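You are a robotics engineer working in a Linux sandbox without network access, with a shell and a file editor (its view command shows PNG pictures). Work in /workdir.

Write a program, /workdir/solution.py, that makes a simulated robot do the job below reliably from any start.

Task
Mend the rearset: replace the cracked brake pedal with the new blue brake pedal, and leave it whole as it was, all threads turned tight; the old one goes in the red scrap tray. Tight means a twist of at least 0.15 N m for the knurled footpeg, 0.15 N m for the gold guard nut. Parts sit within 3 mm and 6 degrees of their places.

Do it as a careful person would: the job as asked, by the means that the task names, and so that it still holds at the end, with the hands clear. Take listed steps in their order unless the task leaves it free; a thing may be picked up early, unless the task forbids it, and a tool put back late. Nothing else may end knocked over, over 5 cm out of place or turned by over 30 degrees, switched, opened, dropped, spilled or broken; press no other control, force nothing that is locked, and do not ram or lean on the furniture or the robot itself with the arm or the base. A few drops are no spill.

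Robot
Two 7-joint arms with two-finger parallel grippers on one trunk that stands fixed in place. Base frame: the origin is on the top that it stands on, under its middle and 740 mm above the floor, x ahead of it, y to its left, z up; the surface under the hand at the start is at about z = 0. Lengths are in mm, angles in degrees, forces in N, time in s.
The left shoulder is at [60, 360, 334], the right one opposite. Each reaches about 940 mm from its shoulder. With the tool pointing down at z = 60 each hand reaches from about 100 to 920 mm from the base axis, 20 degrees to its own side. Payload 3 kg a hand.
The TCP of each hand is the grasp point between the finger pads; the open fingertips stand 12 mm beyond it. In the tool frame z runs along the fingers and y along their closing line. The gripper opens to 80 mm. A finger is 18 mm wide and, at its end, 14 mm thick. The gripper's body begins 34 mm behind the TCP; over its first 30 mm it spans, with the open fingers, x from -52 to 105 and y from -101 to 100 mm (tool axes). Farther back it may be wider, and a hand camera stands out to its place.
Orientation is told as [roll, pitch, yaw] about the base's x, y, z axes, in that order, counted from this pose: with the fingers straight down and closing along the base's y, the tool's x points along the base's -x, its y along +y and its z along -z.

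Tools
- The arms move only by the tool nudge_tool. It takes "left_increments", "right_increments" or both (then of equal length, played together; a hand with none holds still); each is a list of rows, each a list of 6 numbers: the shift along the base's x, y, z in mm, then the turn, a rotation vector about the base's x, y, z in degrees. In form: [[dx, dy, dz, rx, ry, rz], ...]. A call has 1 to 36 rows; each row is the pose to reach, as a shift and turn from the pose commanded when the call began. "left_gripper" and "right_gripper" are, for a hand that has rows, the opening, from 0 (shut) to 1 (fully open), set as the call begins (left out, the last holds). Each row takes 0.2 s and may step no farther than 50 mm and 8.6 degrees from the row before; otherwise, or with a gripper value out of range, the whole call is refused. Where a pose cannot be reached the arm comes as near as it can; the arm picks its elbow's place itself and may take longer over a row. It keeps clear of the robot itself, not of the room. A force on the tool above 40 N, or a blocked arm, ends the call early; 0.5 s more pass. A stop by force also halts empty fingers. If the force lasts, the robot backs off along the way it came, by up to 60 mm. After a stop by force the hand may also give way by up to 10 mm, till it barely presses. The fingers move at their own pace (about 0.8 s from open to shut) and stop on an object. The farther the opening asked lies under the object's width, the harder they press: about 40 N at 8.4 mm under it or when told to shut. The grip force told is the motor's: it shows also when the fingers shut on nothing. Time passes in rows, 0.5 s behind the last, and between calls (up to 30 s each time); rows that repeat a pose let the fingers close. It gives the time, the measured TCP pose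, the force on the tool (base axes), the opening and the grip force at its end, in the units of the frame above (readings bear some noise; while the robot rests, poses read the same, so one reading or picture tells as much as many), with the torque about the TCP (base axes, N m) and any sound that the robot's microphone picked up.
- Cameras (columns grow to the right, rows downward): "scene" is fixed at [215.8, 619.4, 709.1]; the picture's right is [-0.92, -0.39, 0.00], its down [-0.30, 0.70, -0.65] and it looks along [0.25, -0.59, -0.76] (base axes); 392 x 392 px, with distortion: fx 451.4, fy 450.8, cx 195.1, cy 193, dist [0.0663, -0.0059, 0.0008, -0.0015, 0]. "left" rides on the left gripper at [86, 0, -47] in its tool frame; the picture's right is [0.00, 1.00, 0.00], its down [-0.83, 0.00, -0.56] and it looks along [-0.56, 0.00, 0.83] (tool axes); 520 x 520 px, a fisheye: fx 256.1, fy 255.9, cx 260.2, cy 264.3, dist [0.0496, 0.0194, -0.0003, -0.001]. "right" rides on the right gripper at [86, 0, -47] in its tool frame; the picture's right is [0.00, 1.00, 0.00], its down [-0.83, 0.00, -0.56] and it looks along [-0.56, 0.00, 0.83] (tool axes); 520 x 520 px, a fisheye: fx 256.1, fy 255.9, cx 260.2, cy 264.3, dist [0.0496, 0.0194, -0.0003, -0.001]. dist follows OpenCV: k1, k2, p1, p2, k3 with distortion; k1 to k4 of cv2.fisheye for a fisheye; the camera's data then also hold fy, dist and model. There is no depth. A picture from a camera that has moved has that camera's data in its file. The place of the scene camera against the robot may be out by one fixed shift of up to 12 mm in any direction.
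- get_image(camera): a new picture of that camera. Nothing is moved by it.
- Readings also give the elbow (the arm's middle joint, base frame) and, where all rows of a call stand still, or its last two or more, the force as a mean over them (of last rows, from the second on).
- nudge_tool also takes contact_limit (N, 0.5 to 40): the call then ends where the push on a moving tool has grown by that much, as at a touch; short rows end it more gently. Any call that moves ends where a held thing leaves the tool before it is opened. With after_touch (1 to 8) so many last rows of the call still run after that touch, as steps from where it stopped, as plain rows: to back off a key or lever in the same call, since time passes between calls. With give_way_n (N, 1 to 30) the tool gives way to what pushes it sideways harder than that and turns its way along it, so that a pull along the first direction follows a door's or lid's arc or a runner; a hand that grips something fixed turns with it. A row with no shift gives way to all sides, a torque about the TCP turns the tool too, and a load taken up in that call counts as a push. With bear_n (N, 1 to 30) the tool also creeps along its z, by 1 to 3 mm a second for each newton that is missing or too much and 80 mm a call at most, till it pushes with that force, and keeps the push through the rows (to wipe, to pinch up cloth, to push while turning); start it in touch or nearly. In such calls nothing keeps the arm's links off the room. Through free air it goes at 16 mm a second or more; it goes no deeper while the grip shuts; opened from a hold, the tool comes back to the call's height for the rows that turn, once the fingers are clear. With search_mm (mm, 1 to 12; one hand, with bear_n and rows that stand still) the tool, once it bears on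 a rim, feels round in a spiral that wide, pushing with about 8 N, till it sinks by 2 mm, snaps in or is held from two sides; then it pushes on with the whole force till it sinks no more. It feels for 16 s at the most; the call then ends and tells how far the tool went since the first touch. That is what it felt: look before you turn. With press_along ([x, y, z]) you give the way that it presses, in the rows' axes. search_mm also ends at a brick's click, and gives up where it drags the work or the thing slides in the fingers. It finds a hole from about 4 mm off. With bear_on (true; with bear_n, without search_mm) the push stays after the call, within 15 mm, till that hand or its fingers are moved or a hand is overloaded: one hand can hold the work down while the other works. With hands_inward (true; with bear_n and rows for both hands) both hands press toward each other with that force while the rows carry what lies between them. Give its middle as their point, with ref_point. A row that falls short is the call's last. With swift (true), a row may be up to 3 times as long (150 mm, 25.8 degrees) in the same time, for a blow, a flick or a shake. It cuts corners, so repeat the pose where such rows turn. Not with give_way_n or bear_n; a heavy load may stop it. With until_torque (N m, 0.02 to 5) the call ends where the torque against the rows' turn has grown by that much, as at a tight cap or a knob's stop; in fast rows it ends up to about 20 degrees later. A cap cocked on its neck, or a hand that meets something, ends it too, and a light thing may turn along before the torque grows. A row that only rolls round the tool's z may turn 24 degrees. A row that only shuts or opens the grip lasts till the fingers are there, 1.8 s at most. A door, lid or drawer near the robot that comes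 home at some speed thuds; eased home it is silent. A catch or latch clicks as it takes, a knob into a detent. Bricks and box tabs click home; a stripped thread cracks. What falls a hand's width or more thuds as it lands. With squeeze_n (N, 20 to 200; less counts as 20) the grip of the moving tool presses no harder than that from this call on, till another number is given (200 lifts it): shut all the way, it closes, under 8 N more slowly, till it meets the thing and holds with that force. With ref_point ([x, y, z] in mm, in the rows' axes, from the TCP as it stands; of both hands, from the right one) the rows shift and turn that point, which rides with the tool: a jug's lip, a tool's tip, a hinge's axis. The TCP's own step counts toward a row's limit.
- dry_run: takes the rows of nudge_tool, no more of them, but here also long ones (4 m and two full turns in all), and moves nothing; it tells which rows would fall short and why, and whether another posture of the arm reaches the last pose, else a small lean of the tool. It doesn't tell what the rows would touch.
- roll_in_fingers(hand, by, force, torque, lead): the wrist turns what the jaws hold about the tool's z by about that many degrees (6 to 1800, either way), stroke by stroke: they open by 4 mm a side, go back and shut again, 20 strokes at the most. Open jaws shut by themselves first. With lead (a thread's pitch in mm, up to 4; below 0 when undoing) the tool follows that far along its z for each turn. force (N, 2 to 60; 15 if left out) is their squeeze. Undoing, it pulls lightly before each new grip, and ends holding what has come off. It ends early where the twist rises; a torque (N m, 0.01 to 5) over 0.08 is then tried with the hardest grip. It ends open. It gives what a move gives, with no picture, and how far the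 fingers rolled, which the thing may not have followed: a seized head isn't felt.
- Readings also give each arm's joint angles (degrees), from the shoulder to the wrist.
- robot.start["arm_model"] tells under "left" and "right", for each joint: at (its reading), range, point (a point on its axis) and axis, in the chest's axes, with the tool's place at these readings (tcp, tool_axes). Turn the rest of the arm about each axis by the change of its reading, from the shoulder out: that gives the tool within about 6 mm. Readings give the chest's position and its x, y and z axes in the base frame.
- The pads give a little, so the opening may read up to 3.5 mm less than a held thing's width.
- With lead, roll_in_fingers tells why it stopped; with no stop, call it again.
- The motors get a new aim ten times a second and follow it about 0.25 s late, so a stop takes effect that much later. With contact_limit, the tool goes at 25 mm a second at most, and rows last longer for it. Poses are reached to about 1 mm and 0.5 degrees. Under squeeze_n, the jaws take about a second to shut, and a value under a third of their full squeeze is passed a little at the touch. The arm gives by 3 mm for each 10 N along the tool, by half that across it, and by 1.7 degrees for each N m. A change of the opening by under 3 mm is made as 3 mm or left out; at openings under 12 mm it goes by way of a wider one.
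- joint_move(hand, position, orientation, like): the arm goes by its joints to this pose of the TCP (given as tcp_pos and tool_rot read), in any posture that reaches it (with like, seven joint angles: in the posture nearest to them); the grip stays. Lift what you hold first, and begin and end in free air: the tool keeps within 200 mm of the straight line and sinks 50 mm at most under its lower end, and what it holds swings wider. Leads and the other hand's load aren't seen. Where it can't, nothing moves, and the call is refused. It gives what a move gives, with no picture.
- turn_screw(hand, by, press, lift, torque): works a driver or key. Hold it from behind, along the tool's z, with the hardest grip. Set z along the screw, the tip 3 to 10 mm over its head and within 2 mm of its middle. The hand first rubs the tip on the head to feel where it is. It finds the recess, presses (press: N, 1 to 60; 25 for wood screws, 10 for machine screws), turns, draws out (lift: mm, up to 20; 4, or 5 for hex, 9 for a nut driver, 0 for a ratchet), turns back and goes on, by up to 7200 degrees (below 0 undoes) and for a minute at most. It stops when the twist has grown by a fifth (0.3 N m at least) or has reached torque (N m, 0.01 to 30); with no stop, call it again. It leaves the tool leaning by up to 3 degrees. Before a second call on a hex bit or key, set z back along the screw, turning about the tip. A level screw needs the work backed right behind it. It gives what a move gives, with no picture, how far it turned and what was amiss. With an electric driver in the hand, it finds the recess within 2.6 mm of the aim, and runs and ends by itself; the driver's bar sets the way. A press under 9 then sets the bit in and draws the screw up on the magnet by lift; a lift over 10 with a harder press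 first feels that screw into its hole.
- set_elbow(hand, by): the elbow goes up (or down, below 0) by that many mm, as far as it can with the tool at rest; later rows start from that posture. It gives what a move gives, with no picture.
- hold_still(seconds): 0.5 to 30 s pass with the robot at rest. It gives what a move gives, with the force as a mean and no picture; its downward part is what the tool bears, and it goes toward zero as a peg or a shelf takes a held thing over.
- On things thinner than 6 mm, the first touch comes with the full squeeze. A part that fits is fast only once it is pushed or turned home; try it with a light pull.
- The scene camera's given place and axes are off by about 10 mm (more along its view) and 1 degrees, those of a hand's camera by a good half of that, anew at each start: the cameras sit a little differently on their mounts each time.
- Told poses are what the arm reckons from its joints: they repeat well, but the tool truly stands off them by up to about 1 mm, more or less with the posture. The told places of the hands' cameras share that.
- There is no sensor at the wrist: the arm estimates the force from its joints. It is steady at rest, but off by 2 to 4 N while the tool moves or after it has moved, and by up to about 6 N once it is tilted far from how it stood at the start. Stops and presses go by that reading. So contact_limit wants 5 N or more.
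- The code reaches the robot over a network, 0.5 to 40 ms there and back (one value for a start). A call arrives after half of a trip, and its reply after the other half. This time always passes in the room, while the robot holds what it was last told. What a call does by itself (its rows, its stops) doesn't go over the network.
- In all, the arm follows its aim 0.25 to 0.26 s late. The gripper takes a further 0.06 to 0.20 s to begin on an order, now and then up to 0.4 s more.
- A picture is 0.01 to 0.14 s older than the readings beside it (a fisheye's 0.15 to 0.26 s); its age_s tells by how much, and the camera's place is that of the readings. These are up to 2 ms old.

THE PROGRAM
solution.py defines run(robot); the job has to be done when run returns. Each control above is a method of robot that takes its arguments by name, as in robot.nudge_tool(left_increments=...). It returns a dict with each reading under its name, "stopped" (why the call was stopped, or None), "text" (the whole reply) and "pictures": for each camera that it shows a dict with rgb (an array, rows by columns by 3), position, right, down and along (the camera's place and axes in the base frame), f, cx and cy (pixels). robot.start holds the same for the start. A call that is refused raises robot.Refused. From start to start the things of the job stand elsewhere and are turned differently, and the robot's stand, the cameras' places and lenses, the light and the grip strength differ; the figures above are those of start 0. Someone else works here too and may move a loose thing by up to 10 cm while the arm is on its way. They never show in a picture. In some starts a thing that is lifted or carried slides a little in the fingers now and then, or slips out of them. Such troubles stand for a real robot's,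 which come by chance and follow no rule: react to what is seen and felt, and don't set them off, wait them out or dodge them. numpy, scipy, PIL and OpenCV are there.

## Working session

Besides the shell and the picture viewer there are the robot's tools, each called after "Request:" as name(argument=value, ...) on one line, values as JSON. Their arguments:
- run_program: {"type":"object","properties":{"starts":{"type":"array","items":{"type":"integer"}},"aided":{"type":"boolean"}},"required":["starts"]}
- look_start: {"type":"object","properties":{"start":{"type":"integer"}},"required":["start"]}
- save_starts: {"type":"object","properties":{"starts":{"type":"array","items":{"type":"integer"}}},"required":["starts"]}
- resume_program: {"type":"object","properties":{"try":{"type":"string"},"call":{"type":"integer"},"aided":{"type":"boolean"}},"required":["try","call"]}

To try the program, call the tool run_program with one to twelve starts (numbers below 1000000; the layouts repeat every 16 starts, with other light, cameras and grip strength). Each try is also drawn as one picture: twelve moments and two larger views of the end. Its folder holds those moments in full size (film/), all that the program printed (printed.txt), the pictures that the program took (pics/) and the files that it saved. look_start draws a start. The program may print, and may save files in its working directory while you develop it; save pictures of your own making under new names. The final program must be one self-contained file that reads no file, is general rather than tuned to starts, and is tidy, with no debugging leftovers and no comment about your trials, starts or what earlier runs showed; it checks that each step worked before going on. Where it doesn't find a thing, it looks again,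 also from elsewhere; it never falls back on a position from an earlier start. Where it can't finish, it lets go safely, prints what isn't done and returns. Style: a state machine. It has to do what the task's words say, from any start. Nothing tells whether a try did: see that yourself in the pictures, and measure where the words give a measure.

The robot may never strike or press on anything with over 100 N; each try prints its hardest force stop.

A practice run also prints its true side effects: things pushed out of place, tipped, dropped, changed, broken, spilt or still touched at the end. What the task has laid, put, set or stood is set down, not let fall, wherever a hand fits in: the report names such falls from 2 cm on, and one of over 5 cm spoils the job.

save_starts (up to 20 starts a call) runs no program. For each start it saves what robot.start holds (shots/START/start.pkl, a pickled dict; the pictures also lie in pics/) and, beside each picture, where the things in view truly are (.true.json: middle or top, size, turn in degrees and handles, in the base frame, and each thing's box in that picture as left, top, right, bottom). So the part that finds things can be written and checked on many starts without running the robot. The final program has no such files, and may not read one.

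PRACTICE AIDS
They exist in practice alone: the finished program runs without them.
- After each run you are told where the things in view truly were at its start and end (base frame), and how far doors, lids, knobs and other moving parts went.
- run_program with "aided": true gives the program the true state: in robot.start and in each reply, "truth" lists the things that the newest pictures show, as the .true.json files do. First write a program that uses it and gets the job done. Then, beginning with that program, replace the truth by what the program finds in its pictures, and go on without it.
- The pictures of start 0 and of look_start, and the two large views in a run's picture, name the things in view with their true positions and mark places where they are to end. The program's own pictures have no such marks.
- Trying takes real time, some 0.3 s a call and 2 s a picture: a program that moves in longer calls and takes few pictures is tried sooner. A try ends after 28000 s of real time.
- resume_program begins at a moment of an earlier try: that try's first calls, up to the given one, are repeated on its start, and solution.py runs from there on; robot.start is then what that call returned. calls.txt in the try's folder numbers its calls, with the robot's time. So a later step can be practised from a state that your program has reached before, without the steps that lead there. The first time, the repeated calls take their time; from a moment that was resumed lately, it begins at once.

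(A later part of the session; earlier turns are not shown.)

```bash
cd /workdir && cat dev/spy.py dev/build.sh dev/lg.sh dev/lib.py /tmp/hook2.py; cat /tmp/t9.py; ls runs | tail -20; ls runs/013_start13 runs/013_start13/pics | head -80
```

```text
# ---- development wrapper
import pickle as _pk, time as _tm, traceback as _tb
np.set_printoptions(suppress=True, linewidth=220)
def _P(p): return None if p is None else np.r_[p.p, p.angles].round(2).tolist()
class Spy:
    def __init__(s, robot):
        s.robot, s.start, s.Refused = robot, robot.start, robot.Refused
        s.f = open("log.txt", "w", buffering=1); s.n = 0; s.job = None; s.state = ""; s.t = 0; s.meta = []; s.truth = None
    def log(s, *a): print(*a, file=s.f)
    def true(s):
        j = s.job
        if not (s.truth and j.part): return
        key = {"footpeg": "footpeg", "heel guard": "heel", "cracked pedal": "cracked", "blue pedal": "blue"}.get(j.part.name, "nut")
        for t in s.truth:
            if key in t["name"] and "centre" in t:
                s.log("      T", key, t["centre"], t["yaw"], "tilt", t["tilt"], t["foot_top_z"], "inhand", j.arm.pose.inverse()(t["centre"]).round(1), round(wrap(t["yaw"] - j.arm.here[5]), 1))
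    def __getattr__(s, name):
        def call(**kw):
            try: r = getattr(s.robot, name)(**kw)
            except s.Refused as e:
                s.log("REFUSED", name, e); raise
            s.n += 1; s.t = r.get("time_s", s.t); s.truth = r.get("truth") or s.truth
            if name == "get_image":
                j = s.job; arm = next(a for a in j.arms if a.name == kw["camera"]) if kw["camera"] != "scene" else j.arm
                s.truth = r.get("truth")
                s.meta.append(dict(n=s.n, cam=kw["camera"], state=s.state, part=j.part and j.part.name, here=arm.here, open=arm.opening, mount=_P(arm.mount), jig=_P(arm.jig), grip=_P(j.grip), truth=s.truth,
                                   poses={p.name: (_P(p.pose), p.place) for p in j.parts}, pic={k: v for k, v in r["pictures"][kw["camera"]].items() if k != "rgb"}))
                _pk.dump(s.meta, open("meta.pkl", "wb"))
                s.log("  %d PIC %s" % (s.n, kw["camera"]))
                return r
            if name == "dry_run":
                s.log("  %d dry" % s.n, r["text"][:200]); return r
            h = kw.get("hand") or next((k.split("_")[0] for k in kw if k.endswith("_increments")), None)
            if h:
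                rows = kw.get(h + "_increments"); opt = {k.replace(h + "_", ""): (round(v, 2) if isinstance(v, float) else v) for k, v in kw.items() if not k.endswith("_increments") and k != "hand"}
                skip = ("stopped", "text", "time_s", "truth", "pictures", "chest", "left_", "right_", "arm_model")
                ex = {k[:40]: str(v)[:90] for k, v in r.items() if not k.startswith(skip) and "joints allow" not in k}
                s.log("  %d %.0f %s %s" % (s.n, s.t, h[0].upper(), name[:4]), "%dx%s" % (len(rows), np.round(rows[-1], 1).tolist()) if rows else "", opt or "", "->", r[h + "_tcp_pos"], r[h + "_tool_rot"],
                      "F", r[h + "_force"], "op", r[h + "_opening"], "j", np.round(r[h + "_joint angles"]).astype(int).tolist(), (r["stopped"] or "")[:150], ex or "")
            return r
        return call
def run(robot):
    spy = Spy(robot); job = spy.job = Job(spy); t0 = _tm.time()
    def wrapped(name, method):
        def state():
            spy.state = name; c0 = _tm.process_time()
            spy.log(name.upper(), job.part.name if job.part else "", "t=%.0f" % spy.t)
            try: nxt = method()
            except Trouble as e:
                spy.log("TROUBLE", e); spy.true(); raise
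            if name == "survey":
                for a in job.arms: spy.log("   cal", a.name, _P(a.mount), _P(a.jig))
            if name in ("plan", "sight", "grasp", "carry", "search") and job.part:
                spy.log("   =", job.arm.name, job.part.name, job.part.place, "pose", _P(job.part.pose), "grip", _P(job.grip), "goal", _P(job.goal), job.bound_for, "cpu %.1f" % (_tm.process_time() - c0))
            if name != 'plan': spy.true()
            DEV(job, spy, name, nxt)
            return nxt
        return state
    for st in State:
        if st is not State.DONE: setattr(job, st.name.lower(), wrapped(st.name.lower(), getattr(job, st.name.lower())))
    try: SETUP(job, spy); job.run()
    except StopIteration: pass
    except Exception:
        spy.log(_tb.format_exc()); print(_tb.format_exc()[-600:])
    print("sim %.0f real %.0f calls %d" % (spy.t, _tm.time() - t0, spy.n))
def DEV(job, spy, name, nxt): pass
def SETUP(job, spy): pass
#!/bin/bash
# usage: build.sh [final | hookfile]
cd /workdir
if [ "$1" = final ]; then cat src/[a-z]_*.py > solution.py
else cat src/[a-z]_*.py dev/spy.py $1 > solution.py; fi
python3 -m pyflakes solution.py 2>/dev/null; python3 -c "import ast;ast.parse(open('solution.py').read())" && wc -l solution.py
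#!/bin/bash
# compact view of a log on stdin
sed -E -e 's/stopped in row ([0-9]+) \((left|right) hand\): /S\1 /; s/the force on the tool changed by as much as was asked.*/touch/; s/\[|\]|,|\x27//g; s/ nudg//; s/squeeze_n: 200 //; s/contact_limit/cl/; s/-0\.0 /0 /g; s/\.0\b//g; s/ +/ /g' | cut -c1-${1:-230}
import pickle,time,glob,os,sys
exec(''.join(open(f).read() for f in sorted(glob.glob('/workdir/src/[a-z]_*.py'))))
np.set_printoptions(suppress=True,linewidth=200)
def load(f,m=None):
    d=pickle.load(open(f,'rb')); v=View(d['pic'],m or Pose.at()); v.d=d; v.rgb=d['pic']['rgb']; return v
def draw(view, prisms, pose, scale=3, box=None, edges=None):
    im = cv2.resize(view.rgb, None, fx=scale, fy=scale, interpolation=cv2.INTER_CUBIC); allp = []
    for pr in prisms:
        uv = view.project(pose(pr.silhouette(pose.inverse()(view.camera.p))[0])); allp.append(uv)
        for p in (uv + 0.5) * scale - 0.5: cv2.circle(im, tuple(np.round(p).astype(int).tolist()), 0 if scale<3 else 1, (255, 255, 0), -1)
    if edges is not None:
        for p in (edges + 0.5) * scale - 0.5: cv2.circle(im, tuple(np.round(p).astype(int).tolist()), 0, (0, 255, 255), -1)
    if box:
        a = np.vstack(allp); c = np.clip((a.min(0) + a.max(0)) / 2, box / 2, 520 - box / 2); x, y = ((c - box / 2) * scale).astype(int)
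        im = im[y:y + int(box * scale), x:x + int(box * scale)]
    return im[::-1, ::-1]
def sheet(ims, cols, f="/tmp/m.png"):
    h = max(i.shape[0] for i in ims); w = max(i.shape[1] for i in ims)
    out = np.zeros((h * ((len(ims) + cols - 1) // cols), w * cols, 3), np.uint8)
    for k, i in enumerate(ims): out[k // cols * h:k // cols * h + i.shape[0], k % cols * w:k % cols * w + i.shape[1]] = i
    cv2.imwrite(f, out[..., ::-1])
def P(p): return '(%s %s)'%(p.p.round(2),p.angles.round(2))
def UP(v): return None if v is None else Pose.at(*v)
def metas(run):
    M=pickle.load(open(f'/workdir/runs/{run}/meta.pkl','rb'))
    fs=sorted((f for f in glob.glob(f'/workdir/runs/{run}/pics/*.png') if not os.path.basename(f).startswith('000')),key=lambda f:int(os.path.basename(f).split('_')[0]))
    for m,f in zip(M,fs[-len(M):]): m['file']=f
    return M
def mview(run,m,mount=None):
    rgb=cv2.imread(m['file'])[...,::-1].copy()
    v=View(dict(m['pic'],rgb=rgb),mount or UP(m['mount'])); v.rgb=rgb; v.m=m; return v
def cal(run):
    out={}
    for l in open(f'/workdir/runs/{run}/log.txt'):
        if l.startswith('   cal'):
            n=l.split()[1]; a,b=eval(l[l.index('['):].replace('] [','],[')); out[n]=(UP(a),UP(b))
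    return out
def DEV(job, spy, name, nxt):
    if name in ("lift", "carry", "mount", "recover"): job.arm.look()
exec(open('/workdir/dev/lib.py').read())
def shape(n): return {'footpeg':Footpeg.shape+[disc(0,0,11,0,8)],'heel guard':Guard.shape,'cracked pedal':pedal_shape('rust'),'blue pedal':pedal_shape('blue')}.get(n,Nut.shape)
rows=[]
for run in sorted(os.listdir('runs')):
    if not run.startswith('013'): continue
    for m in metas(run):
        if m['state'] in('lift','carry','mount','recover') and m['open']>5:
            v=mview(run,m); hand=Pose.at(*m['here']); v.camera=hand.inverse()*v.camera; g=UP(m['grip']); n=m['part']
            s='%-14s %-9s %-6s'%(n,run[4:],m['state'])
            for free in ([(2,),(1,2,4)] if 'nut' in n or 'peg' in n else [(0,2,4),(0,1,2,4,5)]):
                p,q=fit([v],shape(n),g.inverse(),free); d=p*g
                s+='  %s %s %.2f'%(d.p.round(2),d.angles[1:].round(2),q)
            rows.append(s)
print('\n'.join(r for r in sorted(rows) if 'lift' not in r or 'pedal' in r or 'heel' in r))
011_start7
011_start9
012_start0
012_start1
012_start10
012_start12
012_start13
012_start14
012_start2
012_start3
012_start5
012_start6
012_start8
012_start9
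013_start0
013_start1
013_start10
013_start13
013_start5
013_start9
runs/013_start13:
calls.txt
film
film.png
log.txt
meta.pkl
pics
printed.txt
solution.py

runs/013_start13/pics:
000_left.json
000_left.png
000_right.json
000_right.png
000_scene.json
000_scene.png
011_right.json
011_right.png
017_right.json
017_right.png
023_right.json
023_right.png
028_right.json
028_right.png
032_right.json
032_right.png
036_right.json
036_right.png
039_right.json
039_right.png
049_left.json
049_left.png
055_left.json
055_left.png
061_left.json
061_left.png
066_left.json
066_left.png
070_left.json
070_left.png
074_left.json
074_left.png
077_left.json
077_left.png
098_left.json
098_left.png
105_left.json
105_left.png
130_left.json
130_left.png
135_left.json
135_left.png
158_left.json
158_left.png
165_left.json
165_left.png
177_left.json
177_left.png
182_left.json
182_left.png
196_left.json
196_left.png
201_left.json
201_left.png
209_left.json
209_left.png
218_left.json
218_left.png
223_left.json
223_left.png
231_left.json
231_left.png
238_left.json
238_left.png
248_left.json
248_left.png
252_left.json
252_left.png
260_left.json
```

```bash
cd /workdir && cat dev/offline.py; cat dev/slides.py; sed -n 1,400p runs/013_start13/log.txt | sh dev/lg.sh 170 | sed -n 30,140p
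```

```text
exec(open('/workdir/dev/lib.py').read())
class Fake:
    class Refused(Exception): pass
    def __init__(s):
        s.h={'left':np.array([300.,0,330,0,0,0]),'right':np.array([430.,-620,430,0,0,-35])}; s.op={'left':80,'right':80}; s.start=s.reply(); s.paths=[]; s.t=0
    def reply(s,stop=None):
        r={'stopped':stop}
        for n,h in s.h.items():
            side=1 if n=='left' else -1; az=math.degrees(math.atan2(h[1]-360*side,h[0]-60))
            r[n+'_tcp_pos']=h[:3].tolist(); r[n+'_tool_rot']=[h[3],h[4],wrap(h[5])]; r[n+'_joint angles']=[0]*6+[(h[5]-az)*side]; r[n+'_opening']=s.op[n]; r[n+'_force']=[0,0,0]
        return r
    def hold_still(s,**k): return s.reply()
    def dry_run(s,**k): return {'text':'every row is in reach'}
    def nudge_tool(s,**k):
        n='left' if 'left_increments' in k else 'right'; o=Pose.at(*s.h[n]); prev=np.zeros(6)
        assert len(k[n+'_increments'])<=36
        for row in k[n+'_increments']:
            row=np.array(row); assert np.linalg.norm(row[:3]-prev[:3])<=50 and np.linalg.norm(row[3:]-prev[3:])<=8.6; prev=row
            p=o.moved(row); s.h[n]=np.r_[p.p,p.angles[:2],s.h[n][5]+wrap(p.yaw-s.h[n][5])]; s.t+=.2
            if s.job.part and s.job.part.place=='hand': s.paths.append(s.h[n].copy())
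        s.t+=.5
        if n+'_gripper' in k: s.op[n]=k[n+'_gripper']*80 or s.job.part.width
        return s.reply()
def setup(run):
    f=Fake(); job=f.job=Job(f); c=cal(run); M=[m for m in metas(run) if m['state']=='survey']
    views=[mview(run,m,c[m['cam']][0]) for m in M]
    for a in job.arms: a.mount,a.jig=c[a.name]
    job.jig=c['left'][1]; job.arm=job.arms[1]; job.arms[0].resting=True
    for p in job.parts: p.pose=UP(M[-1]['poses'][p.name][0]); p.place=M[-1]['poses'][p.name][1]
    job.tray=job.find_anywhere('tray',TRAY,views[7:]); job.bench=Bench(views,job.bodies())
    return f,job
def picture(job,f,extra):
    job.bench.set(job.bodies()); h=job.bench.heights[0]
    im=cv2.applyColorMap(np.uint8(np.clip(np.sqrt(h/280)*255,0,255)),cv2.COLORMAP_VIRIDIS)[...,::-1]
    im=cv2.resize(im,None,fx=2.5,fy=2.5,interpolation=cv2.INTER_NEAREST).copy()
    px=lambda p:np.int32(np.round((np.asarray(p)[...,:2]-[-100,-850])/2+1))
    for body,pose,col in extra:
        for pr in body: cv2.polylines(im,[px(pose(pr.level(0)))],True,col,1)
    for p in f.paths: cv2.circle(im,tuple(px(p).tolist()),1,(255,255,255),-1)
    return im[170:680,40:340].transpose(1,0,2)[::-1,::-1]
if __name__=='__main__':
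    ims=[]
    for run in sys.argv[1:]:
        f,job=setup(run); extra=[(job.new.body,job.new.pose,(0,200,255))]; out=[]; t0=time.time()
        job.sight=lambda: State.GRASP
        job.unscrew=lambda: State.LIFT
        job.inspect=lambda: State.DONE
        def down():
            a=job.arm; a.go(a.aim(job.goal*job.grip)); hs=[p[2] for p in f.paths[n0[0]:]]
            out.append('%s:%s>%s r%.0f/%.0f tw%.0f/%.0f z%.0f'%(a.name[0].upper(),job.part.name[:2]+job.part.name[-1],job.bound_for[:2],r0[0],a.polar(a.here)[0],r0[1],a.twist(a.pose),max(hs)))
            if job.bound_for!='jig': extra.append((job.part.body,job.goal,(255,60,60)))
            return State.RELEASE
        n0=[0]; r0=[0,0]; lift=job.lift
        def lift2():
            n0[0]=len(f.paths); r0[:]=job.arm.polar(job.arm.here)[0],job.arm.twist(job.arm.pose); return lift()
        job.lift=lift2; job.lay=job.mount=down
        state=State.PLAN
        try:
            while state is not State.DONE: state=getattr(job,state.name.lower())()
        except Trouble as e: out.append('TROUBLE %s'%e)
        print(run[4:],'%.0fs %.0f'%(time.time()-t0,f.t),' | '.join(out)); ims.append(picture(job,f,extra))
    sheet(ims,3)
import sys,re,numpy as np
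for f in sys.argv[1:]:
    st=None; out=[]; cur=None
    for l in open(f+'/log.txt'):
        if re.match('[A-Z]{3}',l): st=l.split()[0]; name=' '.join(l.split()[1:-1]); t=l.split()[-1]
        m=re.match(r' +T (\w+) .* tilt (\d+) .* inhand \[(.*)\] (\S+)',l)
        if m:
            v=np.array(m[3].split(),float)
            if np.linalg.norm(v[:2])>(100 if m[1] in('blue','cracked') else 40 if m[1]=='heel' else 14) or abs(v[2])>35: continue
            if st in('GRASP','UNSCREW'): cur=(v,int(m[2]),float(m[4]))
            if st in('LIFT','CARRY') and cur:
                d=v-cur[0]; dy=(float(m[4])-cur[2]+180)%360-180
                if np.abs(d).max()>1.4 or abs(int(m[2])-cur[1])>1 or abs(dy)>1.5: out.append('%s %s %s d%s tilt%d>%s yaw%.0f'%(t,st[:2],m[1],d.round(1),cur[1],m[2],dy))
                elif st=='CARRY': out.append('.')
    print(f.split('/')[-1],' '.join(out))
 36 58 L 20x-130.5 -619.7 0 0.1 0 -34.9 -> 299.5 0 429.7 0.2 0.1 0.1 F 0.9 -0.5 0.2 op 80 j 30 -25 22 128 9 76 48 
 37 59 L 4x0.5 0 -99.7 -0.2 -0.1 -0.1 -> 300.5 0.1 329.7 -0.1 0.1 0.2 F 0.3 1.7 0 op 80 j 30 -22 24 140 10 60 48 
 39 PIC left
 40 61 L 2x0 0 0 0 0 0 -> 300.6 0.1 330 -0.1 0 0.2 F 0.1 1.6 0.1 op 80 j 30 -22 24 140 10 60 48 
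 41 63 L 8x9.4 -260.1 0 0.1 0 -45.2 -> 309.6 -260.1 329 0 0 -45.2 F 0 -0.6 0.4 op 80 j 41 25 33 89 -14 70 31 
 42 64 L 2x0.4 0.1 -19 0 0 0.2 -> 309.8 -260.1 310.5 -0.1 0 -45.1 F 0.7 -1.3 0 op 80 j 41 25 32 91 -14 68 31 
 44 PIC left
 45 66 L 2x0 0 0 0 0 0 -> 309.9 -260.1 310.7 -0.1 -0.1 -45.1 F 0.6 -1.2 0.1 op 80 j 41 25 32 91 -14 68 31 
 46 70 L 19x20.1 310.1 0 0.1 -0.2 -134.9 -> 329.9 49.6 310.7 0.2 0.2 180 F -2 0 -0.3 op 80 j 27 -24 21 145 10 57 -139 
 47 71 L 2x0.1 0.4 -0.7 0.2 0.2 0 -> 330.8 50.5 310.5 -0.3 -0.2 -180 F -1.5 0.1 0.1 op 80 j 27 -24 21 145 10 58 -139 
 49 PIC left
 50 76 L 11x-135.9 -85.8 0 -0.3 0 -71.2 -> 194.2 -35.4 310.5 0 0 109.2 F 1.3 0.5 -0.1 op 80 j 49 -23 22 144 10 58 -187 
 51 77 L 5x0.7 0 -150.5 0 0 -0.4 -> 194.5 -35.2 159.9 0 -0.1 108.7 F 0.4 0.5 0.6 op 80 j 47 -4 25 153 3 31 -182 
 53 PIC left
 54 82 L 14x-35.7 -33.7 0 0 0 90.1 -> 159.6 -68.8 159.9 0 -0.2 -161.3 F -0.2 0.2 0.6 op 80 j 46 0 31 149 1 32 -85 
 56 PIC left
 57 86 L 14x41.7 14.3 0 0.2 -0.1 90.1 -> 201.4 -54.9 159.9 0 0 -71 F 0.6 -1.4 -1.3 op 80 j 42 -1 29 149 1 32 0 
 59 PIC left
 60 90 L 13x28.5 10.2 0.2 0 0 89.9 -> 229.5 -44.7 159.5 0.1 0.3 18.7 F 0 1.6 1.2 op 80 j 39 -1 28 149 1 32 85 
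 62 PIC left
 cal right 0.38 3.51 -8.75 0.28 -0.18 -0.59 176.5 -64.52 0 0 0 -100.7
 cal left -1.72 -0.95 5.11 0.15 0.74 0.17 176.48 -64.83 0 0 0 -100.74
PLAN t=91
 = left footpeg jig pose 176.97 -65.01 47 0 0 -100.69 grip 0 0 56 0 0 120 goal None None cpu 0
GRASP footpeg t=91
 63 93 L 1x0 0 0 0 0 0 {gripper: 0.51} -> 229.4 -44.8 159.5 0.1 0.3 18.6 F 0 1.6 1.2 op 40.9 j 39 -1 28 149 1 32 85 
 64 98 L 23x-37.3 -14.9 0 -0.3 -0.1 -162 -> 192.4 -59.5 159.5 0 0.2 -143 F 0.5 0 0.7 op 40.9 j 42 0 30 149 0 32 -70 
 65 100 L 10x-15.9 -5.3 0 0 0.2 -66.7 -> 176.2 -64.9 159.7 0 -0.2 150.2 F -0.2 -1.2 -0.3 op 40.9 j 43 0 31 149 0 32 -135 
 66 101 L 2x0.3 0.1 -16.7 -0.1 -0.2 0.1 -> 177 -64.6 143.4 0 -0.2 150.4 F -0.2 -1.5 -0.3 op 40.9 j 43 3 31 149 -3 29 -133 
 67 104 L 9x-0.5 -0.2 -32.4 -0.1 -0.2 -0.1 {cl: 9} -> 176.5 -64.8 111.3 0.1 0.3 150.3 F -0.7 -0.3 -0.1 op 40.9 j 44 9 29 149 -11 24 -127 
 68 105 L 3x0 0 -8.3 0.2 0.2 0 {cl: 9} -> 176.7 -65.1 102.4 -0.1 -0.2 150.3 F -0.6 0.2 0 op 40.9 j 44 10 28 148 -12 23 -126 
 69 106 L 1x0 0 0 0 0 0 {gripper: 0} -> 176.8 -65.1 102.4 0 -0.2 150.4 F -0.4 0.4 -0.1 op 22.6 j 44 10 28 148 -12 23 -126 
 = left footpeg jig pose 176.48 -64.83 47 0 0 -100.74 grip 0 0 55.4 -0.1 -0.2 -108.96 goal None None cpu 0
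 T footpeg 176 -64 87 -101 tilt 0 47 127 inhand 1.2 -0.6 -15.4 108.6
UNSCREW footpeg t=106
 70 107 L 2x0 0 0 0 0 0 -> 176.8 -65.1 102.4 0 -0.2 150.4 F -0.3 0.4 0.1 op 22.6 j 44 10 28 148 -12 23 -126 
 71 177 L roll {by: -1800 lead: -1.5 force: 35} -> 176.1 -65 107.6 -0.6 -0.2 31.5 F 0.6 1.1 -1.5 op 35.4 j 60 8 14 149 -6 22 111 {fingers rolled: -961 strokes: 7}
 72 182 L 23x0 0 0 0 0 -160.8 -> 176.1 -65.3 107.5 -0.6 -0.2 -129 F -1.3 1.1 0.2 op 35.4 j 36 10 36 148 -14 24 -44 
 73 185 L 12x0 0.3 0.1 0 0 -80.7 -> 175.9 -64.3 107.3 -0.8 0 150.1 F 0.6 0.1 0.6 op 35.4 j 24 13 47 148 -23 26 -118 
 74 236 L roll {by: -1800 lead: -1.5 force: 35} -> 176.1 -65.1 115.1 0.4 -0.3 20.4 F -0.6 0 -1 op 22.3 j 53 7 21 148 -7 25 100 it has come off its thread and is still hel
 75 237 L 1x0 0 0 0 0 0 {gripper: 0} -> 176.1 -65.1 115.1 0.4 -0.3 20.4 F -0.6 -0.1 -1 op 22.3 j 53 7 21 148 -7 25 100 
 T footpeg 175 -65 99 -175 tilt 1 58 139 inhand -1.1 0.4 -16.1 164.6
LIFT footpeg t=237
 76 238 L 4x0 0 15.3 0 0 0 {cl: 15} -> 176 -65.6 131.5 0.4 -0.3 20.4 F -0.9 -0.2 -1.2 op 22.3 j 53 5 21 148 -4 28 98 
 T footpeg 175 -65 115 -175 tilt 1 75 155 inhand -0.8 0.8 -16.5 164.6
 78 PIC left
CARRY footpeg t=239
 79 240 L 2x0 0 10.3 0 0 0 -> 175.9 -65.6 141.4 0.4 -0.3 20.4 F -0.7 -0.4 -1.2 op 22.3 j 53 3 22 148 -3 29 97 
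 80 245 L 23x114.4 -9.4 0 -0.2 0.5 -163.3 -> 290.8 -75.1 141 0 -0.4 -142.6 F -1.7 -0.7 -1.4 op 22.3 j 31 11 30 139 -10 32 -74 
 81 248 L 10x49.2 5.1 0.5 0.1 -0.2 -67.1 -> 339.5 -70.2 142.1 0.1 -0.2 150.4 F 1.1 -0.2 -1.2 op 22.3 j 18 16 38 134 -16 35 -141 
 82 249 L 3x0.5 0.2 -72.7 0.2 -0.1 -0.1 -> 340.1 -69.6 68.8 0.1 -0.2 149.9 F -0.2 0 -0.9 op 22.3 j 26 26 28 133 -27 27 -134 
 = left footpeg hand pose 176.48 -64.83 47 0 0 -100.74 grip 0 0 55.4 -0.1 -0.2 -108.96 goal 340 -70 0 0 0 -100.74 table cpu 0
 T footpeg 340 -70 52 -45 tilt 1 12 93 inhand -0.2 0.4 -16.8 165.1
 84 PIC left
LAY footpeg t=250
 85 253 L 20x-0.1 -0.4 -23.5 0.2 -0.1 0.4 {cl: 6} -> 340.2 -70.3 56.8 -0.4 0 149.9 F -0.2 -0.1 0.6 op 22.3 j 27 28 26 132 -29 26 -132 S14 touch
 T footpeg 340 -70 40 -45 tilt 1 0 80 inhand 0.3 -0. -16.8 165.1
RELEASE footpeg t=253
 86 254 L 1x0 0 0 0 0 0 {gripper: 0.51} -> 340.2 -70.3 56.7 -0.4 0 150.4 F 0.6 0.2 -0.2 op 41.2 j 27 28 26 132 -29 26 -132 
 87 255 L 4x0 0 45 0 0 0 -> 340.4 -70.1 101.6 -0.4 0 150.4 F 0.4 -0.3 0.3 op 41.2 j 23 21 32 134 -23 30 -136 
 T footpeg 340 -70 40 -45 tilt 0 0 80 inhand 0.4 0.5 -61.6 164.6
PLAN footpeg t=255
 = left guard nut 1 jig pose 235.9 -0.83 59 0 0 -100.69 grip 0 0 15 0 0 -105 goal 340 -70 0 0 0 -100.74 table cpu 0
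GRASP guard nut 1 t=255
 88 257 L 1x0 0 0 0 0 0 {gripper: 0.48} -> 340.4 -70.1 101.6 -0.4 0 150.4 F 0.4 -0.2 0.2 op 38.3 j 23 21 32 134 -23 30 -136 
 89 258 L 2x0 0 12.4 0 0 0 -> 340.2 -69.8 113.5 -0.4 0 150.4 F 0.5 -0.1 -0.3 op 38.3 j 22 19 33 134 -21 32 -138 
 90 259 L 5x-104.7 69.1 0.5 -0.4 0.2 10.5 -> 235.5 -0.6 114.8 0 0 160.6 F 1.5 0.4 -0.2 op 38.3 j 20 3 43 156 -5 22 -132 
 91 261 L 9x0 -0.1 -32.8 0 0 0.3 {cl: 9} -> 235.5 -1.5 81.9 0 -0.1 161.1 F -0.1 0.6 -0.2 op 38.3 j 24 11 35 155 -21 18 -120 
 92 262 L 2x0 0.8 -7.9 0 -0.1 -0.2 {cl: 9} -> 234.9 -0.5 73.9 0 -0.1 161.1 F -1.2 1.4 0.3 op 38.3 j 26 12 33 154 -24 16 -118 
 93 264 L 1x0 0 0 0 0 0 {gripper: 0} -> 234.9 -0.4 73.8 0 -0.1 161 F -0.7 0.3 0.5 op 20.9 j 26 12 33 154 -24 16 -118 
 = left guard nut 1 jig pose 235.47 -0.7 59 0 0 -100.74 grip 0 0 14.9 0 -0.1 -98.16 goal 340 -70 0 0 0 -100.74 table cpu 0
 T nut 235 0 67 -101 tilt 0 59 74 inhand 0. -0.4 -6.8 98
 T nut 232 -51 66 -101 tilt 0 59 74 inhand -13.7 48.8 -7.8 98
UNSCREW guard nut 1 t=264
 94 265 L 2x0 0 0 0 0 -0.1 -> 234.9 -0.4 73.8 0 -0.1 161 F -1.2 2 0.8 op 20.9 j 26 12 33 154 -24 16 -118 
 95 334 L roll {by: -1800 lead: -1 force: 35} -> 235.2 -0.8 76.3 0.3 0 80.5 F 0.6 0.6 -1.5 op 32.8 j 118 15 -47 153 36 20 118 {fingers rolled: -1000 strokes: 6}
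 96 339 L 23x0 0 0 0 0 -161.9 -> 235.6 -1 76.8 0.4 -0.1 -81.4 F 0.5 -0.9 0.3 op 32.8 j 90 10 -22 155 13 16 -26 
 97 343 L 17x-0.4 0.2 -0.5 0.2 0 -117.7 -> 234.7 -0.8 76 0 0.4 161.2 F -1 1.2 -1.3 op 32.8 j 66 9 -2 156 0 15 -135 
 98 410 L roll {by: -1800 lead: -1 force: 35} -> 235.2 -0.4 78.9 0.2 -0.7 80.7 F -1.4 0.1 0.2 op 31.9 j 123 16 -51 153 37 21 119 {fingers rolled: -1000 strokes: 6}
 99 415 L 23x0 0 0 0 0 -162 -> 235.2 -0.6 79.1 0.4 -0.7 -81.2 F -1.2 -0.1 -0.2 op 31.9 j 89 10 -22 156 13 15 -26 
 100 419 L 17x0 0.2 -0.2 0.2 0.2 -117.9 -> 235.6 -0.1 79.1 -0.1 -0.6 161 F -0.2 0.7 -0.5 op 31.9 j 69 9 -5 155 4 16 -138 
 101 430 L roll {by: -1800 lead: -1 force: 35} -> 235.5 -0.1 84.2 0.8 -0.2 80.7 F 0.6 -0.1 -1.3 op 20 j 125 15 -54 153 36 22 119 it has come off its thread and is still h
 102 431 L 1x0 0 0 0 0 0 {gripper: 0} -> 235.6 -0.1 84.2 0.8 -0.2 80.8 F 0.5 -0.2 -1.4 op 20 j 125 15 -54 153 36 22 119 
 T nut 235 0 77 13 tilt 1 70 85 inhand -0. 0.5 -7.2 -67.8
 T nut 232 -51 66 -101 tilt 0 59 74 inhand -50.9 -4.8 -18. 178.2
LIFT guard nut 1 t=431
 103 432 L 3x0 0 10 0 0 0 {cl: 15} -> 235.9 0 95 0.8 -0.2 80.8 F 0.1 0 0.1 op 20 j 133 15 -62 154 36 24 119 
 T nut 236 0 88 13 tilt 1 80 96 inhand -0. -0.2 -7. -67.8
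 T nut 232 -51 66 -101 tilt 0 59 74 inhand -51.1 -4.7 -28.8 178.2
 105 PIC left
CARRY guard nut 1 t=433
 106 434 L 2x0 0 2.2 0 0 0 -> 235.7 0 96.8 0.8 -0.2 80.7 F 0 -0.3 -0.4 op 20 j 134 14 -63 154 35 24 120 
 107 438 L 19x184.3 70 0.3 -1 -0.2 -129.6 -> 419.8 70.3 96.5 0.1 -0.1 -48.7 F -1.3 1 0.1 op 20 j 77 16 -35 144 22 25 -25 
 108 439 L 3x0.2 -0.3 -67.6 -0.1 0.1 -0.2 -> 419.7 69.6 29.6 0 -0.3 -49.1 F -1.3 1 -2.1 op 20 j 69 27 -24 140 38 18 -38 
 = left guard nut 1 hand pose 235.47 -0.7 59 0 0 -100.74 grip 0 0 14.9 0 -0.1 -98.16 goal 420 70 0 0 0 49.26 table cpu 0
 T nut 419 70 23 -117 tilt 1 15 30 inhand -0.8 -0.3 -6.6 -67.9
 T nut 232 -51 66 -101 tilt 0 59 74 inhand -31.5 -220.8 36.6 -51.9
 110 PIC left
LAY guard nut 1 t=440
 111 444 L 21x0.4 0.4 -24.5 0.2 0.1 0.2 {cl: 6} -> 420.3 69.3 14.4 -0.1 -0.3 -49.1 F -0.8 -0.1 -2.3 op 20 j 67 30 -21 139 40 16 -39 S15 touch
 T nut 420 70 8 -117 tilt 0 0 15 inhand -0.8 0.2 -6.4 -67.9
 T nut 232 -51 66 -101 tilt 0 59 74 inhand -32.1 -221.2 51.4 -51.9
RELEASE guard nut 1 t=444
 112 445 L 1x0 0 0 0 0 0 {gripper: 0.48} -> 420.3 69.3 14.3 0 0.2 -49.1 F -0.6 0.6 -2.1 op 38.9 j 67 30 -22 139 39 17 -39 
 113 446 L 4x0 0 45 0 0 0 -> 420.4 70.3 59.6 0 0.2 -49.1 F 1.6 1.3 -0.5 op 38.9 j 73 22 -29 142 31 21 -32 
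 T nut 420 70 8 -117 tilt 0 0 15 inhand 0.1 -0.5 -51.6 -67.9
 T nut 232 -51 66 -101 tilt 0 59 74 inhand -31.7 -221.8 6.3 -51.9
PLAN guard nut 1 t=446
 = left guard nut 2 jig pose 232.52 -51.07 59 0 0 -100.69 grip 0 0 15 0 0 45 goal 420 70 0 0 0 49.26 table cpu 0
GRASP guard nut 2 t=446
 114 447 L 3x0 0 54.4 0 0 0 -> 420 70.1 113.4 0 0.2 -49.1 F 1.3 1 -0.4 op 38.9 j 80 13 -38 144 18 27 -23 
```

```bash
cd /workdir && sed -n 1,700p runs/013_start13/log.txt | grep -n "" | sed -n '/^[0-9]*:PLAN cracked/,$p' | cut -d: -f2- | sh dev/lg.sh 150 | grep -v "T nut 232" | head -120
```

```text
PLAN cracked pedal t=688
 = left blue pedal table pose 297.23 -359.54 0 0 0 111.71 grip 0 0 14 0 0 -8 goal 319.55 149.4 4 0 0 169.39 tray cpu 0
SIGHT blue pedal t=688
 175 689 L 3x0 0 40.4 0 0 0 -> 319.3 149.6 104.3 0.1 0.3 161.5 F -0.6 -1 -0.7 op 47.3 j 45 -5 -6 168 -2 16 -158 
 176 694 L 15x-32.7 -465.4 -0.3 0.3 0.1 -57.8 -> 287 -316.3 103.4 0.3 -0.4 103.6 F -0.6 1 -2 op 47.3 j 43 53 37 84 -35 56 -167 
 177 695 L 2x-0.4 0.5 -3 -0.3 -0.4 0.1 -> 286.9 -316 100.6 -0.2 0.1 103.6 F -1.3 1.2 -0.9 op 47.3 j 43 53 37 85 -36 55 -166 
 179 PIC left
 = left blue pedal table pose 296.02 -358.75 0 0 0 111.56 grip 0 0 14 0 0 -8 goal 319.55 149.4 4 0 0 169.39 tray cpu 0.2
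 T blue 286 -322 23 112 tilt 0 0 46 inhand -5.5 2.5 -77.7 8.4
GRASP blue pedal t=696
 180 697 L 3x9.2 -42.8 0 0.1 0.2 0 -> 295.7 -358.3 100.9 -0.2 0 103.6 F 0.2 1 -1.5 op 47.3 j 43 66 48 68 -48 66 -165 
 181 698 L 3x0.3 -0.5 -46.9 0 0.2 0 -> 295.9 -358.5 53.6 -0.2 0.1 103.6 F 1.3 1.9 1.6 op 47.3 j 44 70 46 66 -49 63 -165 
 182 700 L 8x0.1 -0.3 -31.6 0.1 0.2 0 {cl: 9} -> 296.5 -359.3 21.8 0.3 0.2 103.6 F -0.4 -0.4 0.2 op 47.3 j 45 73 44 64 -50 60 -165 
 183 702 L 2x-0.5 0.5 -7.8 0.3 -0.2 0 {cl: 9} -> 295.9 -358.3 14.3 0.1 -0.4 103.6 F -1 0.8 -0.4 op 47.3 j 46 74 44 63 -50 61 -166 
 184 703 L 1x0 0 0 0 0 0 {gripper: 0} -> 295.9 -358.3 14.4 0.1 -0.4 103.6 F -0.8 0.9 -0.3 op 29.3 j 46 74 44 63 -50 61 -166 
 = left blue pedal table pose 296.02 -358.75 0 0 0 111.56 grip 0 0 14.3 0.1 -0.4 -7.96 goal 319.55 149.4 4 0 0 169.39 tray cpu 0
 T blue 286 -322 23 112 tilt 0 0 46 inhand 37.7 1.1 8.3 8.4
LIFT blue pedal t=703
 185 704 L 4x0 0 14.9 0 0 0 {cl: 15} -> 295.5 -358.9 29.4 0.1 -0.4 103.6 F -0.8 -0.4 -2 op 29.3 j 46 72 44 64 -49 62 -165 
 T blue 285 -323 38 112 tilt 0 15 61 inhand 37.4 1.8 8.3 8.4
 187 PIC left
CARRY blue pedal t=705
 188 706 L 3x0 0 57.9 0 0 0 -> 295.9 -358.8 87.2 0.1 -0.4 103.6 F 1.2 -0.4 -0.3 op 29.3 j 44 67 46 67 -47 65 -165 
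 189 711 L 21x-119.4 294 0.1 0 0 147.7 -> 176.5 -65 87.3 -0.2 -0.2 -108.8 F -1 0.7 -0.8 op 29.3 j 34 15 36 148 -23 22 -18 
 190 712 L 2x0 0.2 -9 -0.3 -0.2 0.1 -> 176 -64 77.9 0.2 -0.4 -108.9 F -0.5 0.7 -0.9 op 29.3 j 36 16 34 148 -27 20 -15 
 = left blue pedal hand pose 296.02 -358.75 0 0 0 111.56 grip 0 0 14.3 0.1 -0.4 -7.96 goal 176.48 -64.83 31 0 0 -100.74 jig cpu 0
 T blue 165 -100 87 -101 tilt 0 64 110 inhand 37.7 1.3 8.8 7.9
 192 PIC left
MOUNT blue pedal t=713
 193 714 L 1x0.6 -0.8 -3.7 0 0.1 0.2 -> 176.9 -65.6 74.4 0.3 -0.3 -108.3 F -0.7 1.1 -1.3 op 29.3 j 37 17 33 147 -28 20 -14 
 194 714 L 1x-0.4 0.8 -3.1 0 0.2 -0.4 -> 176.5 -64.6 71.1 -0.1 -0.6 -108.9 F -1.6 1.2 -1 op 29.3 j 37 18 32 147 -28 19 -14 
 195 715 L 1x0 -0.2 -2.3 0.1 -0.3 0.2 -> 176.2 -64.7 68.9 0.2 -0.2 -108.9 F -1 0.4 -1.1 op 29.3 j 38 18 32 147 -29 20 -13 
 196 716 L 1x0.3 -0.1 -2.1 -0.2 0.2 0.2 -> 177 -64.8 67 -0.1 -0.6 -108.4 F -0.3 -0.4 -1.5 op 29.3 j 38 18 31 147 -29 19 -13 
 197 716 L 1x-0.5 0 -1.7 0.1 -0.3 -0.3 -> 176.7 -65.3 66 0.2 -0.1 -108.9 F -0.4 -0.1 -0.9 op 29.3 j 38 19 31 147 -30 19 -12 
 198 722 L 25x-0.2 0.5 -24.7 -0.3 0.2 0.2 {cl: 6} -> 176.2 -65.1 44.4 0.3 -0.7 -108.9 F -0.2 -0.8 1.1 op 29.3 j 42 22 26 146 -36 16 -8 S25 touch
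 T blue 165 -101 53 -101 tilt 0 30 76 inhand 37.7 1.1 8.1 7.9
 200 PIC left
RELEASE blue pedal t=723
 201 724 L 1x0 0 0 0 0 0 {gripper: 0.59} -> 176.2 -65.1 44.3 0.3 -0.7 -108.9 F 0.1 -0.9 0.5 op 47.3 j 42 22 26 146 -36 16 -8 
 202 725 L 4x0 0 45 0 0 0 -> 176.2 -64.4 89 0.3 -0.7 -108.9 F 0.8 0.3 -1 op 47.3 j 34 14 36 148 -24 21 -17 
 T blue 164 -102 52 -101 tilt 4 22 82 inhand 39.1 0.4 -37.5 7.9
PLAN blue pedal t=725
 = left heel guard table pose 460 190 0 0 0 -25.74 grip 0 0 19 0 0 0 goal 176.48 -64.83 31 0 0 -100.74 jig cpu 0
SIGHT heel guard t=725
 203 726 L 2x0 0 5.1 0 0 0 -> 176.2 -64.3 94.2 0.3 -0.7 -109 F 1.4 0.3 -1.5 op 47.3 j 33 13 38 148 -22 22 -18 
 204 729 L 13x324.3 234.8 -0.1 0.6 0.6 83.3 -> 500.2 171 94.1 0.1 0.1 -25.3 F 0.7 -0.3 -1.6 op 47.3 j 11 15 11 141 -8 24 3 
 205 730 L 2x0.3 -0.5 -20.1 -0.1 0 -0.4 -> 500.6 169.4 74.4 -0.3 0.2 -25.9 F 0.6 -0.1 -1.5 op 47.3 j 11 18 11 141 -8 22 4 
 207 PIC left
 = left heel guard table pose 460.92 189.77 0 0 0 -25.67 grip 0 0 19 0 0 0 goal 176.48 -64.83 31 0 0 -100.74 jig cpu 0.1
 T heel 482 206 10 -26 tilt 0 0 19 inhand -32.4 25. -64.6 -0.1
GRASP heel guard t=731
 208 732 L 1x0 0 0 0 0 0 {gripper: 0.37} -> 500.5 169.5 74.5 -0.3 0.2 -25.9 F 0.6 0 -1.6 op 29.3 j 11 18 11 141 -8 22 4 
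 209 733 L 3x-39.6 20.3 0 0.2 -0.3 0.2 -> 461 190.1 74.6 0.2 -0.1 -25.9 F 0.1 0.1 -0.1 op 29.3 j 11 14 11 149 -9 18 4 
 210 734 L 2x-0.1 -0.3 -15.6 -0.1 0.2 0.2 -> 461.2 190.1 58.1 0.2 0 -25.4 F 0 0.2 0 op 29.3 j 12 17 9 148 -10 15 5 
 211 736 L 8x-0.3 -0.3 -31.1 -0.2 0.1 -0.3 {cl: 9} -> 460.6 189.5 27.5 -0.3 0.2 -25.4 F -0.1 1 -0.9 op 29.3 j 13 22 7 147 -12 12 7 
 212 737 L 3x0.3 0.3 -8.5 0.2 -0.3 -0.3 {cl: 9} -> 461.4 189.8 19.4 0 -0.3 -25.8 F -0.2 1.2 -0.5 op 29.3 j 15 24 6 147 -14 10 7 
 213 738 L 1x0 0 0 0 0 0 {gripper: 0} -> 461.3 189.8 19.3 0 -0.3 -25.8 F -0.4 1.2 -0.6 op 11.3 j 15 24 6 147 -14 10 7 
 = left heel guard table pose 460.92 189.77 0 0 0 -25.67 grip 0.42 0 19.4 0 -0.3 0 goal 176.48 -64.83 31 0 0 -100.74 jig cpu 0
 T heel 483 207 10 -26 tilt 0 0 19 inhand 12. 24.9 -9.4 -0.2
LIFT heel guard t=738
 214 740 L 4x0 0 15.1 0 0 0 {cl: 15} -> 461.1 189.9 34.2 0 -0.3 -25.8 F -0.1 0.5 -2.3 op 11.3 j 13 21 7 148 -13 12 6 
 T heel 482 207 24 -26 tilt 0 15 34 inhand 11.3 24.5 -10.3 -0.2
 216 PIC left
CARRY heel guard t=741
 217 742 L 3x0 0 71.4 0 0 0 -> 461.2 190 105.3 0 -0.3 -25.7 F -0.5 0.1 -0.3 op 11.3 j 9 8 13 150 -5 22 1 
 218 745 L 12x-269.9 -192.9 0.1 0 0 -75 -> 190.9 -2.8 105.9 -0.2 -0.1 -101.2 F -0.1 0.7 -0.6 op 11.3 j 29 2 40 159 -4 20 -29 
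 = left heel guard hand pose 460.92 189.77 0 0 0 -25.67 grip 0.42 0 19.4 0 -0.3 0 goal 191.36 -2.51 54 0 0 -100.74 jig cpu 0
 T heel 212 -19 96 -101 tilt 0 86 106 inhand 11.8 23.9 -9.8 0.2
 220 PIC left
MOUNT heel guard t=746
 221 747 L 1x0.2 -0.2 -4.6 -0.2 -0.1 0.5 -> 191.3 -3.3 101 0.2 -0.5 -100.7 F 0.8 -0.3 -0.4 op 11.3 j 29 4 40 159 -7 18 -26 
 222 747 L 1x0 0.4 -2.6 0.2 0.2 0 -> 191.5 -3.3 98.4 -0.1 -0.2 -100.6 F 0.3 0.5 -1.2 op 11.3 j 29 4 39 159 -8 18 -25 
 223 748 L 1x-0.2 0.4 -2.5 -0.1 -0.1 -0.1 -> 190.8 -2.3 95.8 -0.1 -0.2 -100.7 F 0.2 0.7 -0.7 op 11.3 j 29 5 39 159 -9 18 -24 
 224 749 L 1x0.5 -0.6 -1.9 -0.1 -0.1 0 -> 191.2 -2.9 93.7 0.2 -0.4 -100.6 F -0.3 1 -0.4 op 11.3 j 30 5 38 159 -11 17 -22 
 225 750 L 1x0.1 0 -1.3 0.1 0.2 -0.1 -> 192.1 -3.3 91.9 -0.1 -0.2 -101 F -0.6 0.5 -1 op 11.3 j 30 6 38 158 -12 17 -22 
 226 755 L 23x-0.8 0.4 -22.5 -0.1 -0.1 0.3 {cl: 6} -> 191.5 -3.6 73.3 0 -0.2 -101 F -1.6 -0.9 1.1 op 11.3 j 33 11 32 157 -22 14 -15 S23 touch
 T heel 213 -20 64 -101 tilt 0 54 73 inhand 12. 24.2 -9.3 0
 228 PIC left
RELEASE heel guard t=756
 229 757 L 1x0 0 0 0 0 0 {gripper: 0.37} -> 190.6 -2.7 73.2 0 -0.2 -100.5 F -1.6 -1.2 0.8 op 29.3 j 33 10 32 158 -22 14 -15 
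 230 758 L 4x0 0 45 0 0 0 -> 190.2 -2.9 118 -0.1 -0.5 -100.5 F -0.1 -0.6 -0.8 op 29.3 j 28 -1 43 159 3 21 -32 
 T heel 212 -19 64 -101 tilt 0 54 73 inhand 11.4 24.5 -54.1 -0.5
PLAN heel guard t=758
 = left guard nut 2 table pose 440 130 0 0 0 -85.74 grip 0 0 15 0 0 -90 goal 191.36 -2.51 54 0 0 -100.74 jig cpu 0
SIGHT guard nut 2 t=758
 231 761 L 12x204.9 129.6 0 0.3 -0.5 -75.2 -> 396 127.3 118.1 -0.1 0.2 -176 F 1.3 0.6 -0.4 op 29.3 j 9 2 25 155 -3 23 -139 
 232 762 L 3x-0.9 -0.6 -48.1 -0.1 0.2 0.3 -> 394.7 125.6 70.2 0.2 -0.2 -175.9 F 0.4 0.1 -0.7 op 29.3 j 11 12 20 154 -15 15 -130 
 234 PIC left
 = left guard nut 2 table pose 441.42 129.68 0 0 0 -85.74 grip 0 0 15 0 0 -90 goal 191.36 -2.51 54 0 0 -100.74 jig cpu 0.1
 T nut 420 70 8 -117 tilt 0 0 15 inhand -21.5 57.1 -62.5 58.9
 T nut 441 130 8 105 tilt 0 0 15 inhand -46.7 -1.2 -62.2 -79.1
GRASP guard nut 2 t=763
 235 764 L 1x0 0 0 0 0 0 {gripper: 0.48} -> 394.7 125.7 70.4 0.2 -0.2 -175.9 F 0.4 -0.1 -0.9 op 38.3 j 11 12 20 154 -15 15 -130 
 236 765 L 3x46.7 4 0 0.2 -0.2 0.2 -> 441.8 130.6 69.5 -0.1 0 -175.5 F -1.6 -0.1 0.8 op 38.3 j 9 16 19 147 -17 19 -132 
 237 766 L 2x-0.4 -0.9 -14.5 -0.1 0 -0.2 -> 441.4 129.2 55.5 -0.1 0.1 -175.5 F -0.4 -0.3 0.4 op 38.3 j 11 19 17 146 -19 17 -130 
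 238 769 L 9x0 0.5 -32.5 -0.1 0.1 -0.2 {cl: 9} -> 441.7 129.5 23.6 -0.1 0.1 -176 F -1.6 0.1 -0.8 op 38.3 j 14 24 12 144 -24 13 -127 
 239 770 L 3x-0.3 0.2 -8.6 -0.1 0.1 0.3 {cl: 9} -> 440.8 130.3 14.8 0.2 -0.3 -176 F 0.2 0.5 -0.5 op 38.3 j 14 26 12 144 -24 12 -127 
 240 771 L 1x0 0 0 0 0 0 {gripper: 0} -> 440.8 130.3 14.8 0.2 -0.3 -176 F 0.3 0.7 -0.3 op 20.6 j 14 26 12 144 -24 12 -127 
 = left guard nut 2 table pose 441.42 129.68 0 0 0 -85.74 grip 0 0 14.8 0.2 -0.3 -90.26 goal 191.36 -2.51 54 0 0 -100.74 jig cpu 0
 T nut 420 70 8 -117 tilt 0 0 15 inhand 24.9 58.7 -7.1 59
 T nut 441 130 8 106 tilt 0 0 15 inhand -0.2 0.3 -6.8 -78
LIFT guard nut 2 t=771
 241 772 L 4x0 0 15 0 0 0 {cl: 15} -> 440.6 130.1 29.4 0.2 -0.4 -176 F 0.9 0.3 -1.5 op 20.6 j 12 23 14 145 -23 14 -128 
 T nut 420 70 8 -117 tilt 0 0 15 inhand 24.6 58.4 -21.8 59
 T nut 441 130 22 106 tilt 0 15 30 inhand -0.4 0.1 -7.4 -78
 243 PIC left
CARRY guard nut 2 t=773
 244 774 L 3x0 0 71.5 0 0 0 -> 440.7 130.3 100.9 0.2 -0.4 -176 F 1.1 0.4 0.5 op 20.6 j 4 11 25 148 -11 23 -137 
 245 779 L 22x-208.7 -181.2 -0.1 0.1 0 153.7 -> 232.2 -51.5 101.1 0.3 -0.1 -22.1 F 0.3 0.5 -1.7 op 20.6 j 52 10 14 148 -7 23 50 
 = left guard nut 2 hand pose 441.42 129.68 0 0 0 -85.74 grip 0 0 14.8 0.2 -0.3 -90.26 goal 232.04 -50.94 59 0 0 67.97 jig cpu 0
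 T nut 420 70 8 -117 tilt 0 0 15 inhand 128.1 182.7 -94.3 -94.9
 247 PIC left
MOUNT guard nut 2 t=780
 248 781 L 1x-0.2 0.4 -4.2 -0.2 -0.1 -0.1 -> 231.4 -50.4 96.5 0.3 0 -22.2 F 0 -0.5 -0.7 op 20.6 j 52 11 14 148 -8 22 51 
 249 782 L 1x0.6 -0.5 -2.7 -0.2 -0.2 -0.1 -> 232 -51.2 94.1 0 -0.5 -22.2 F -0.1 -0.8 -0.7 op 20.6 j 52 11 14 148 -8 21 51 
 250 782 L 1x0 0.3 -2.8 0.3 0.1 -0.1 -> 232.7 -50.9 91.2 0 -0.5 -22.2 F 0.3 -1.1 -0.7 op 20.6 j 52 12 14 148 -9 21 52 
 251 783 L 1x-0.7 0 -1.9 0.3 0.1 -0.1 -> 232.2 -50.1 89 0.3 0 -22.2 F 0.6 -1.3 -0.1 op 20.6 j 52 12 14 148 -9 21 51 
 252 784 L 1x-0.2 -0.8 -1.2 -0.2 -0.2 -0.1 -> 231.4 -51.4 87.6 0.4 -0.4 -22.5 F 0.5 -0.5 -1.5 op 20.6 j 53 12 13 147 -10 21 52 
 253 787 L 12x0.6 0.5 -11.3 -0.1 0.2 0.2 {cl: 6} -> 232.2 -50.9 79.9 0.4 -0.4 -22.5 F 0.3 0 0.1 op 20.6 j 53 14 12 147 -11 20 53 S10 touch
 T nut 420 70 8 -117 tilt 0 0 15 inhand 126.7 183.1 -74.1 -94.5
```

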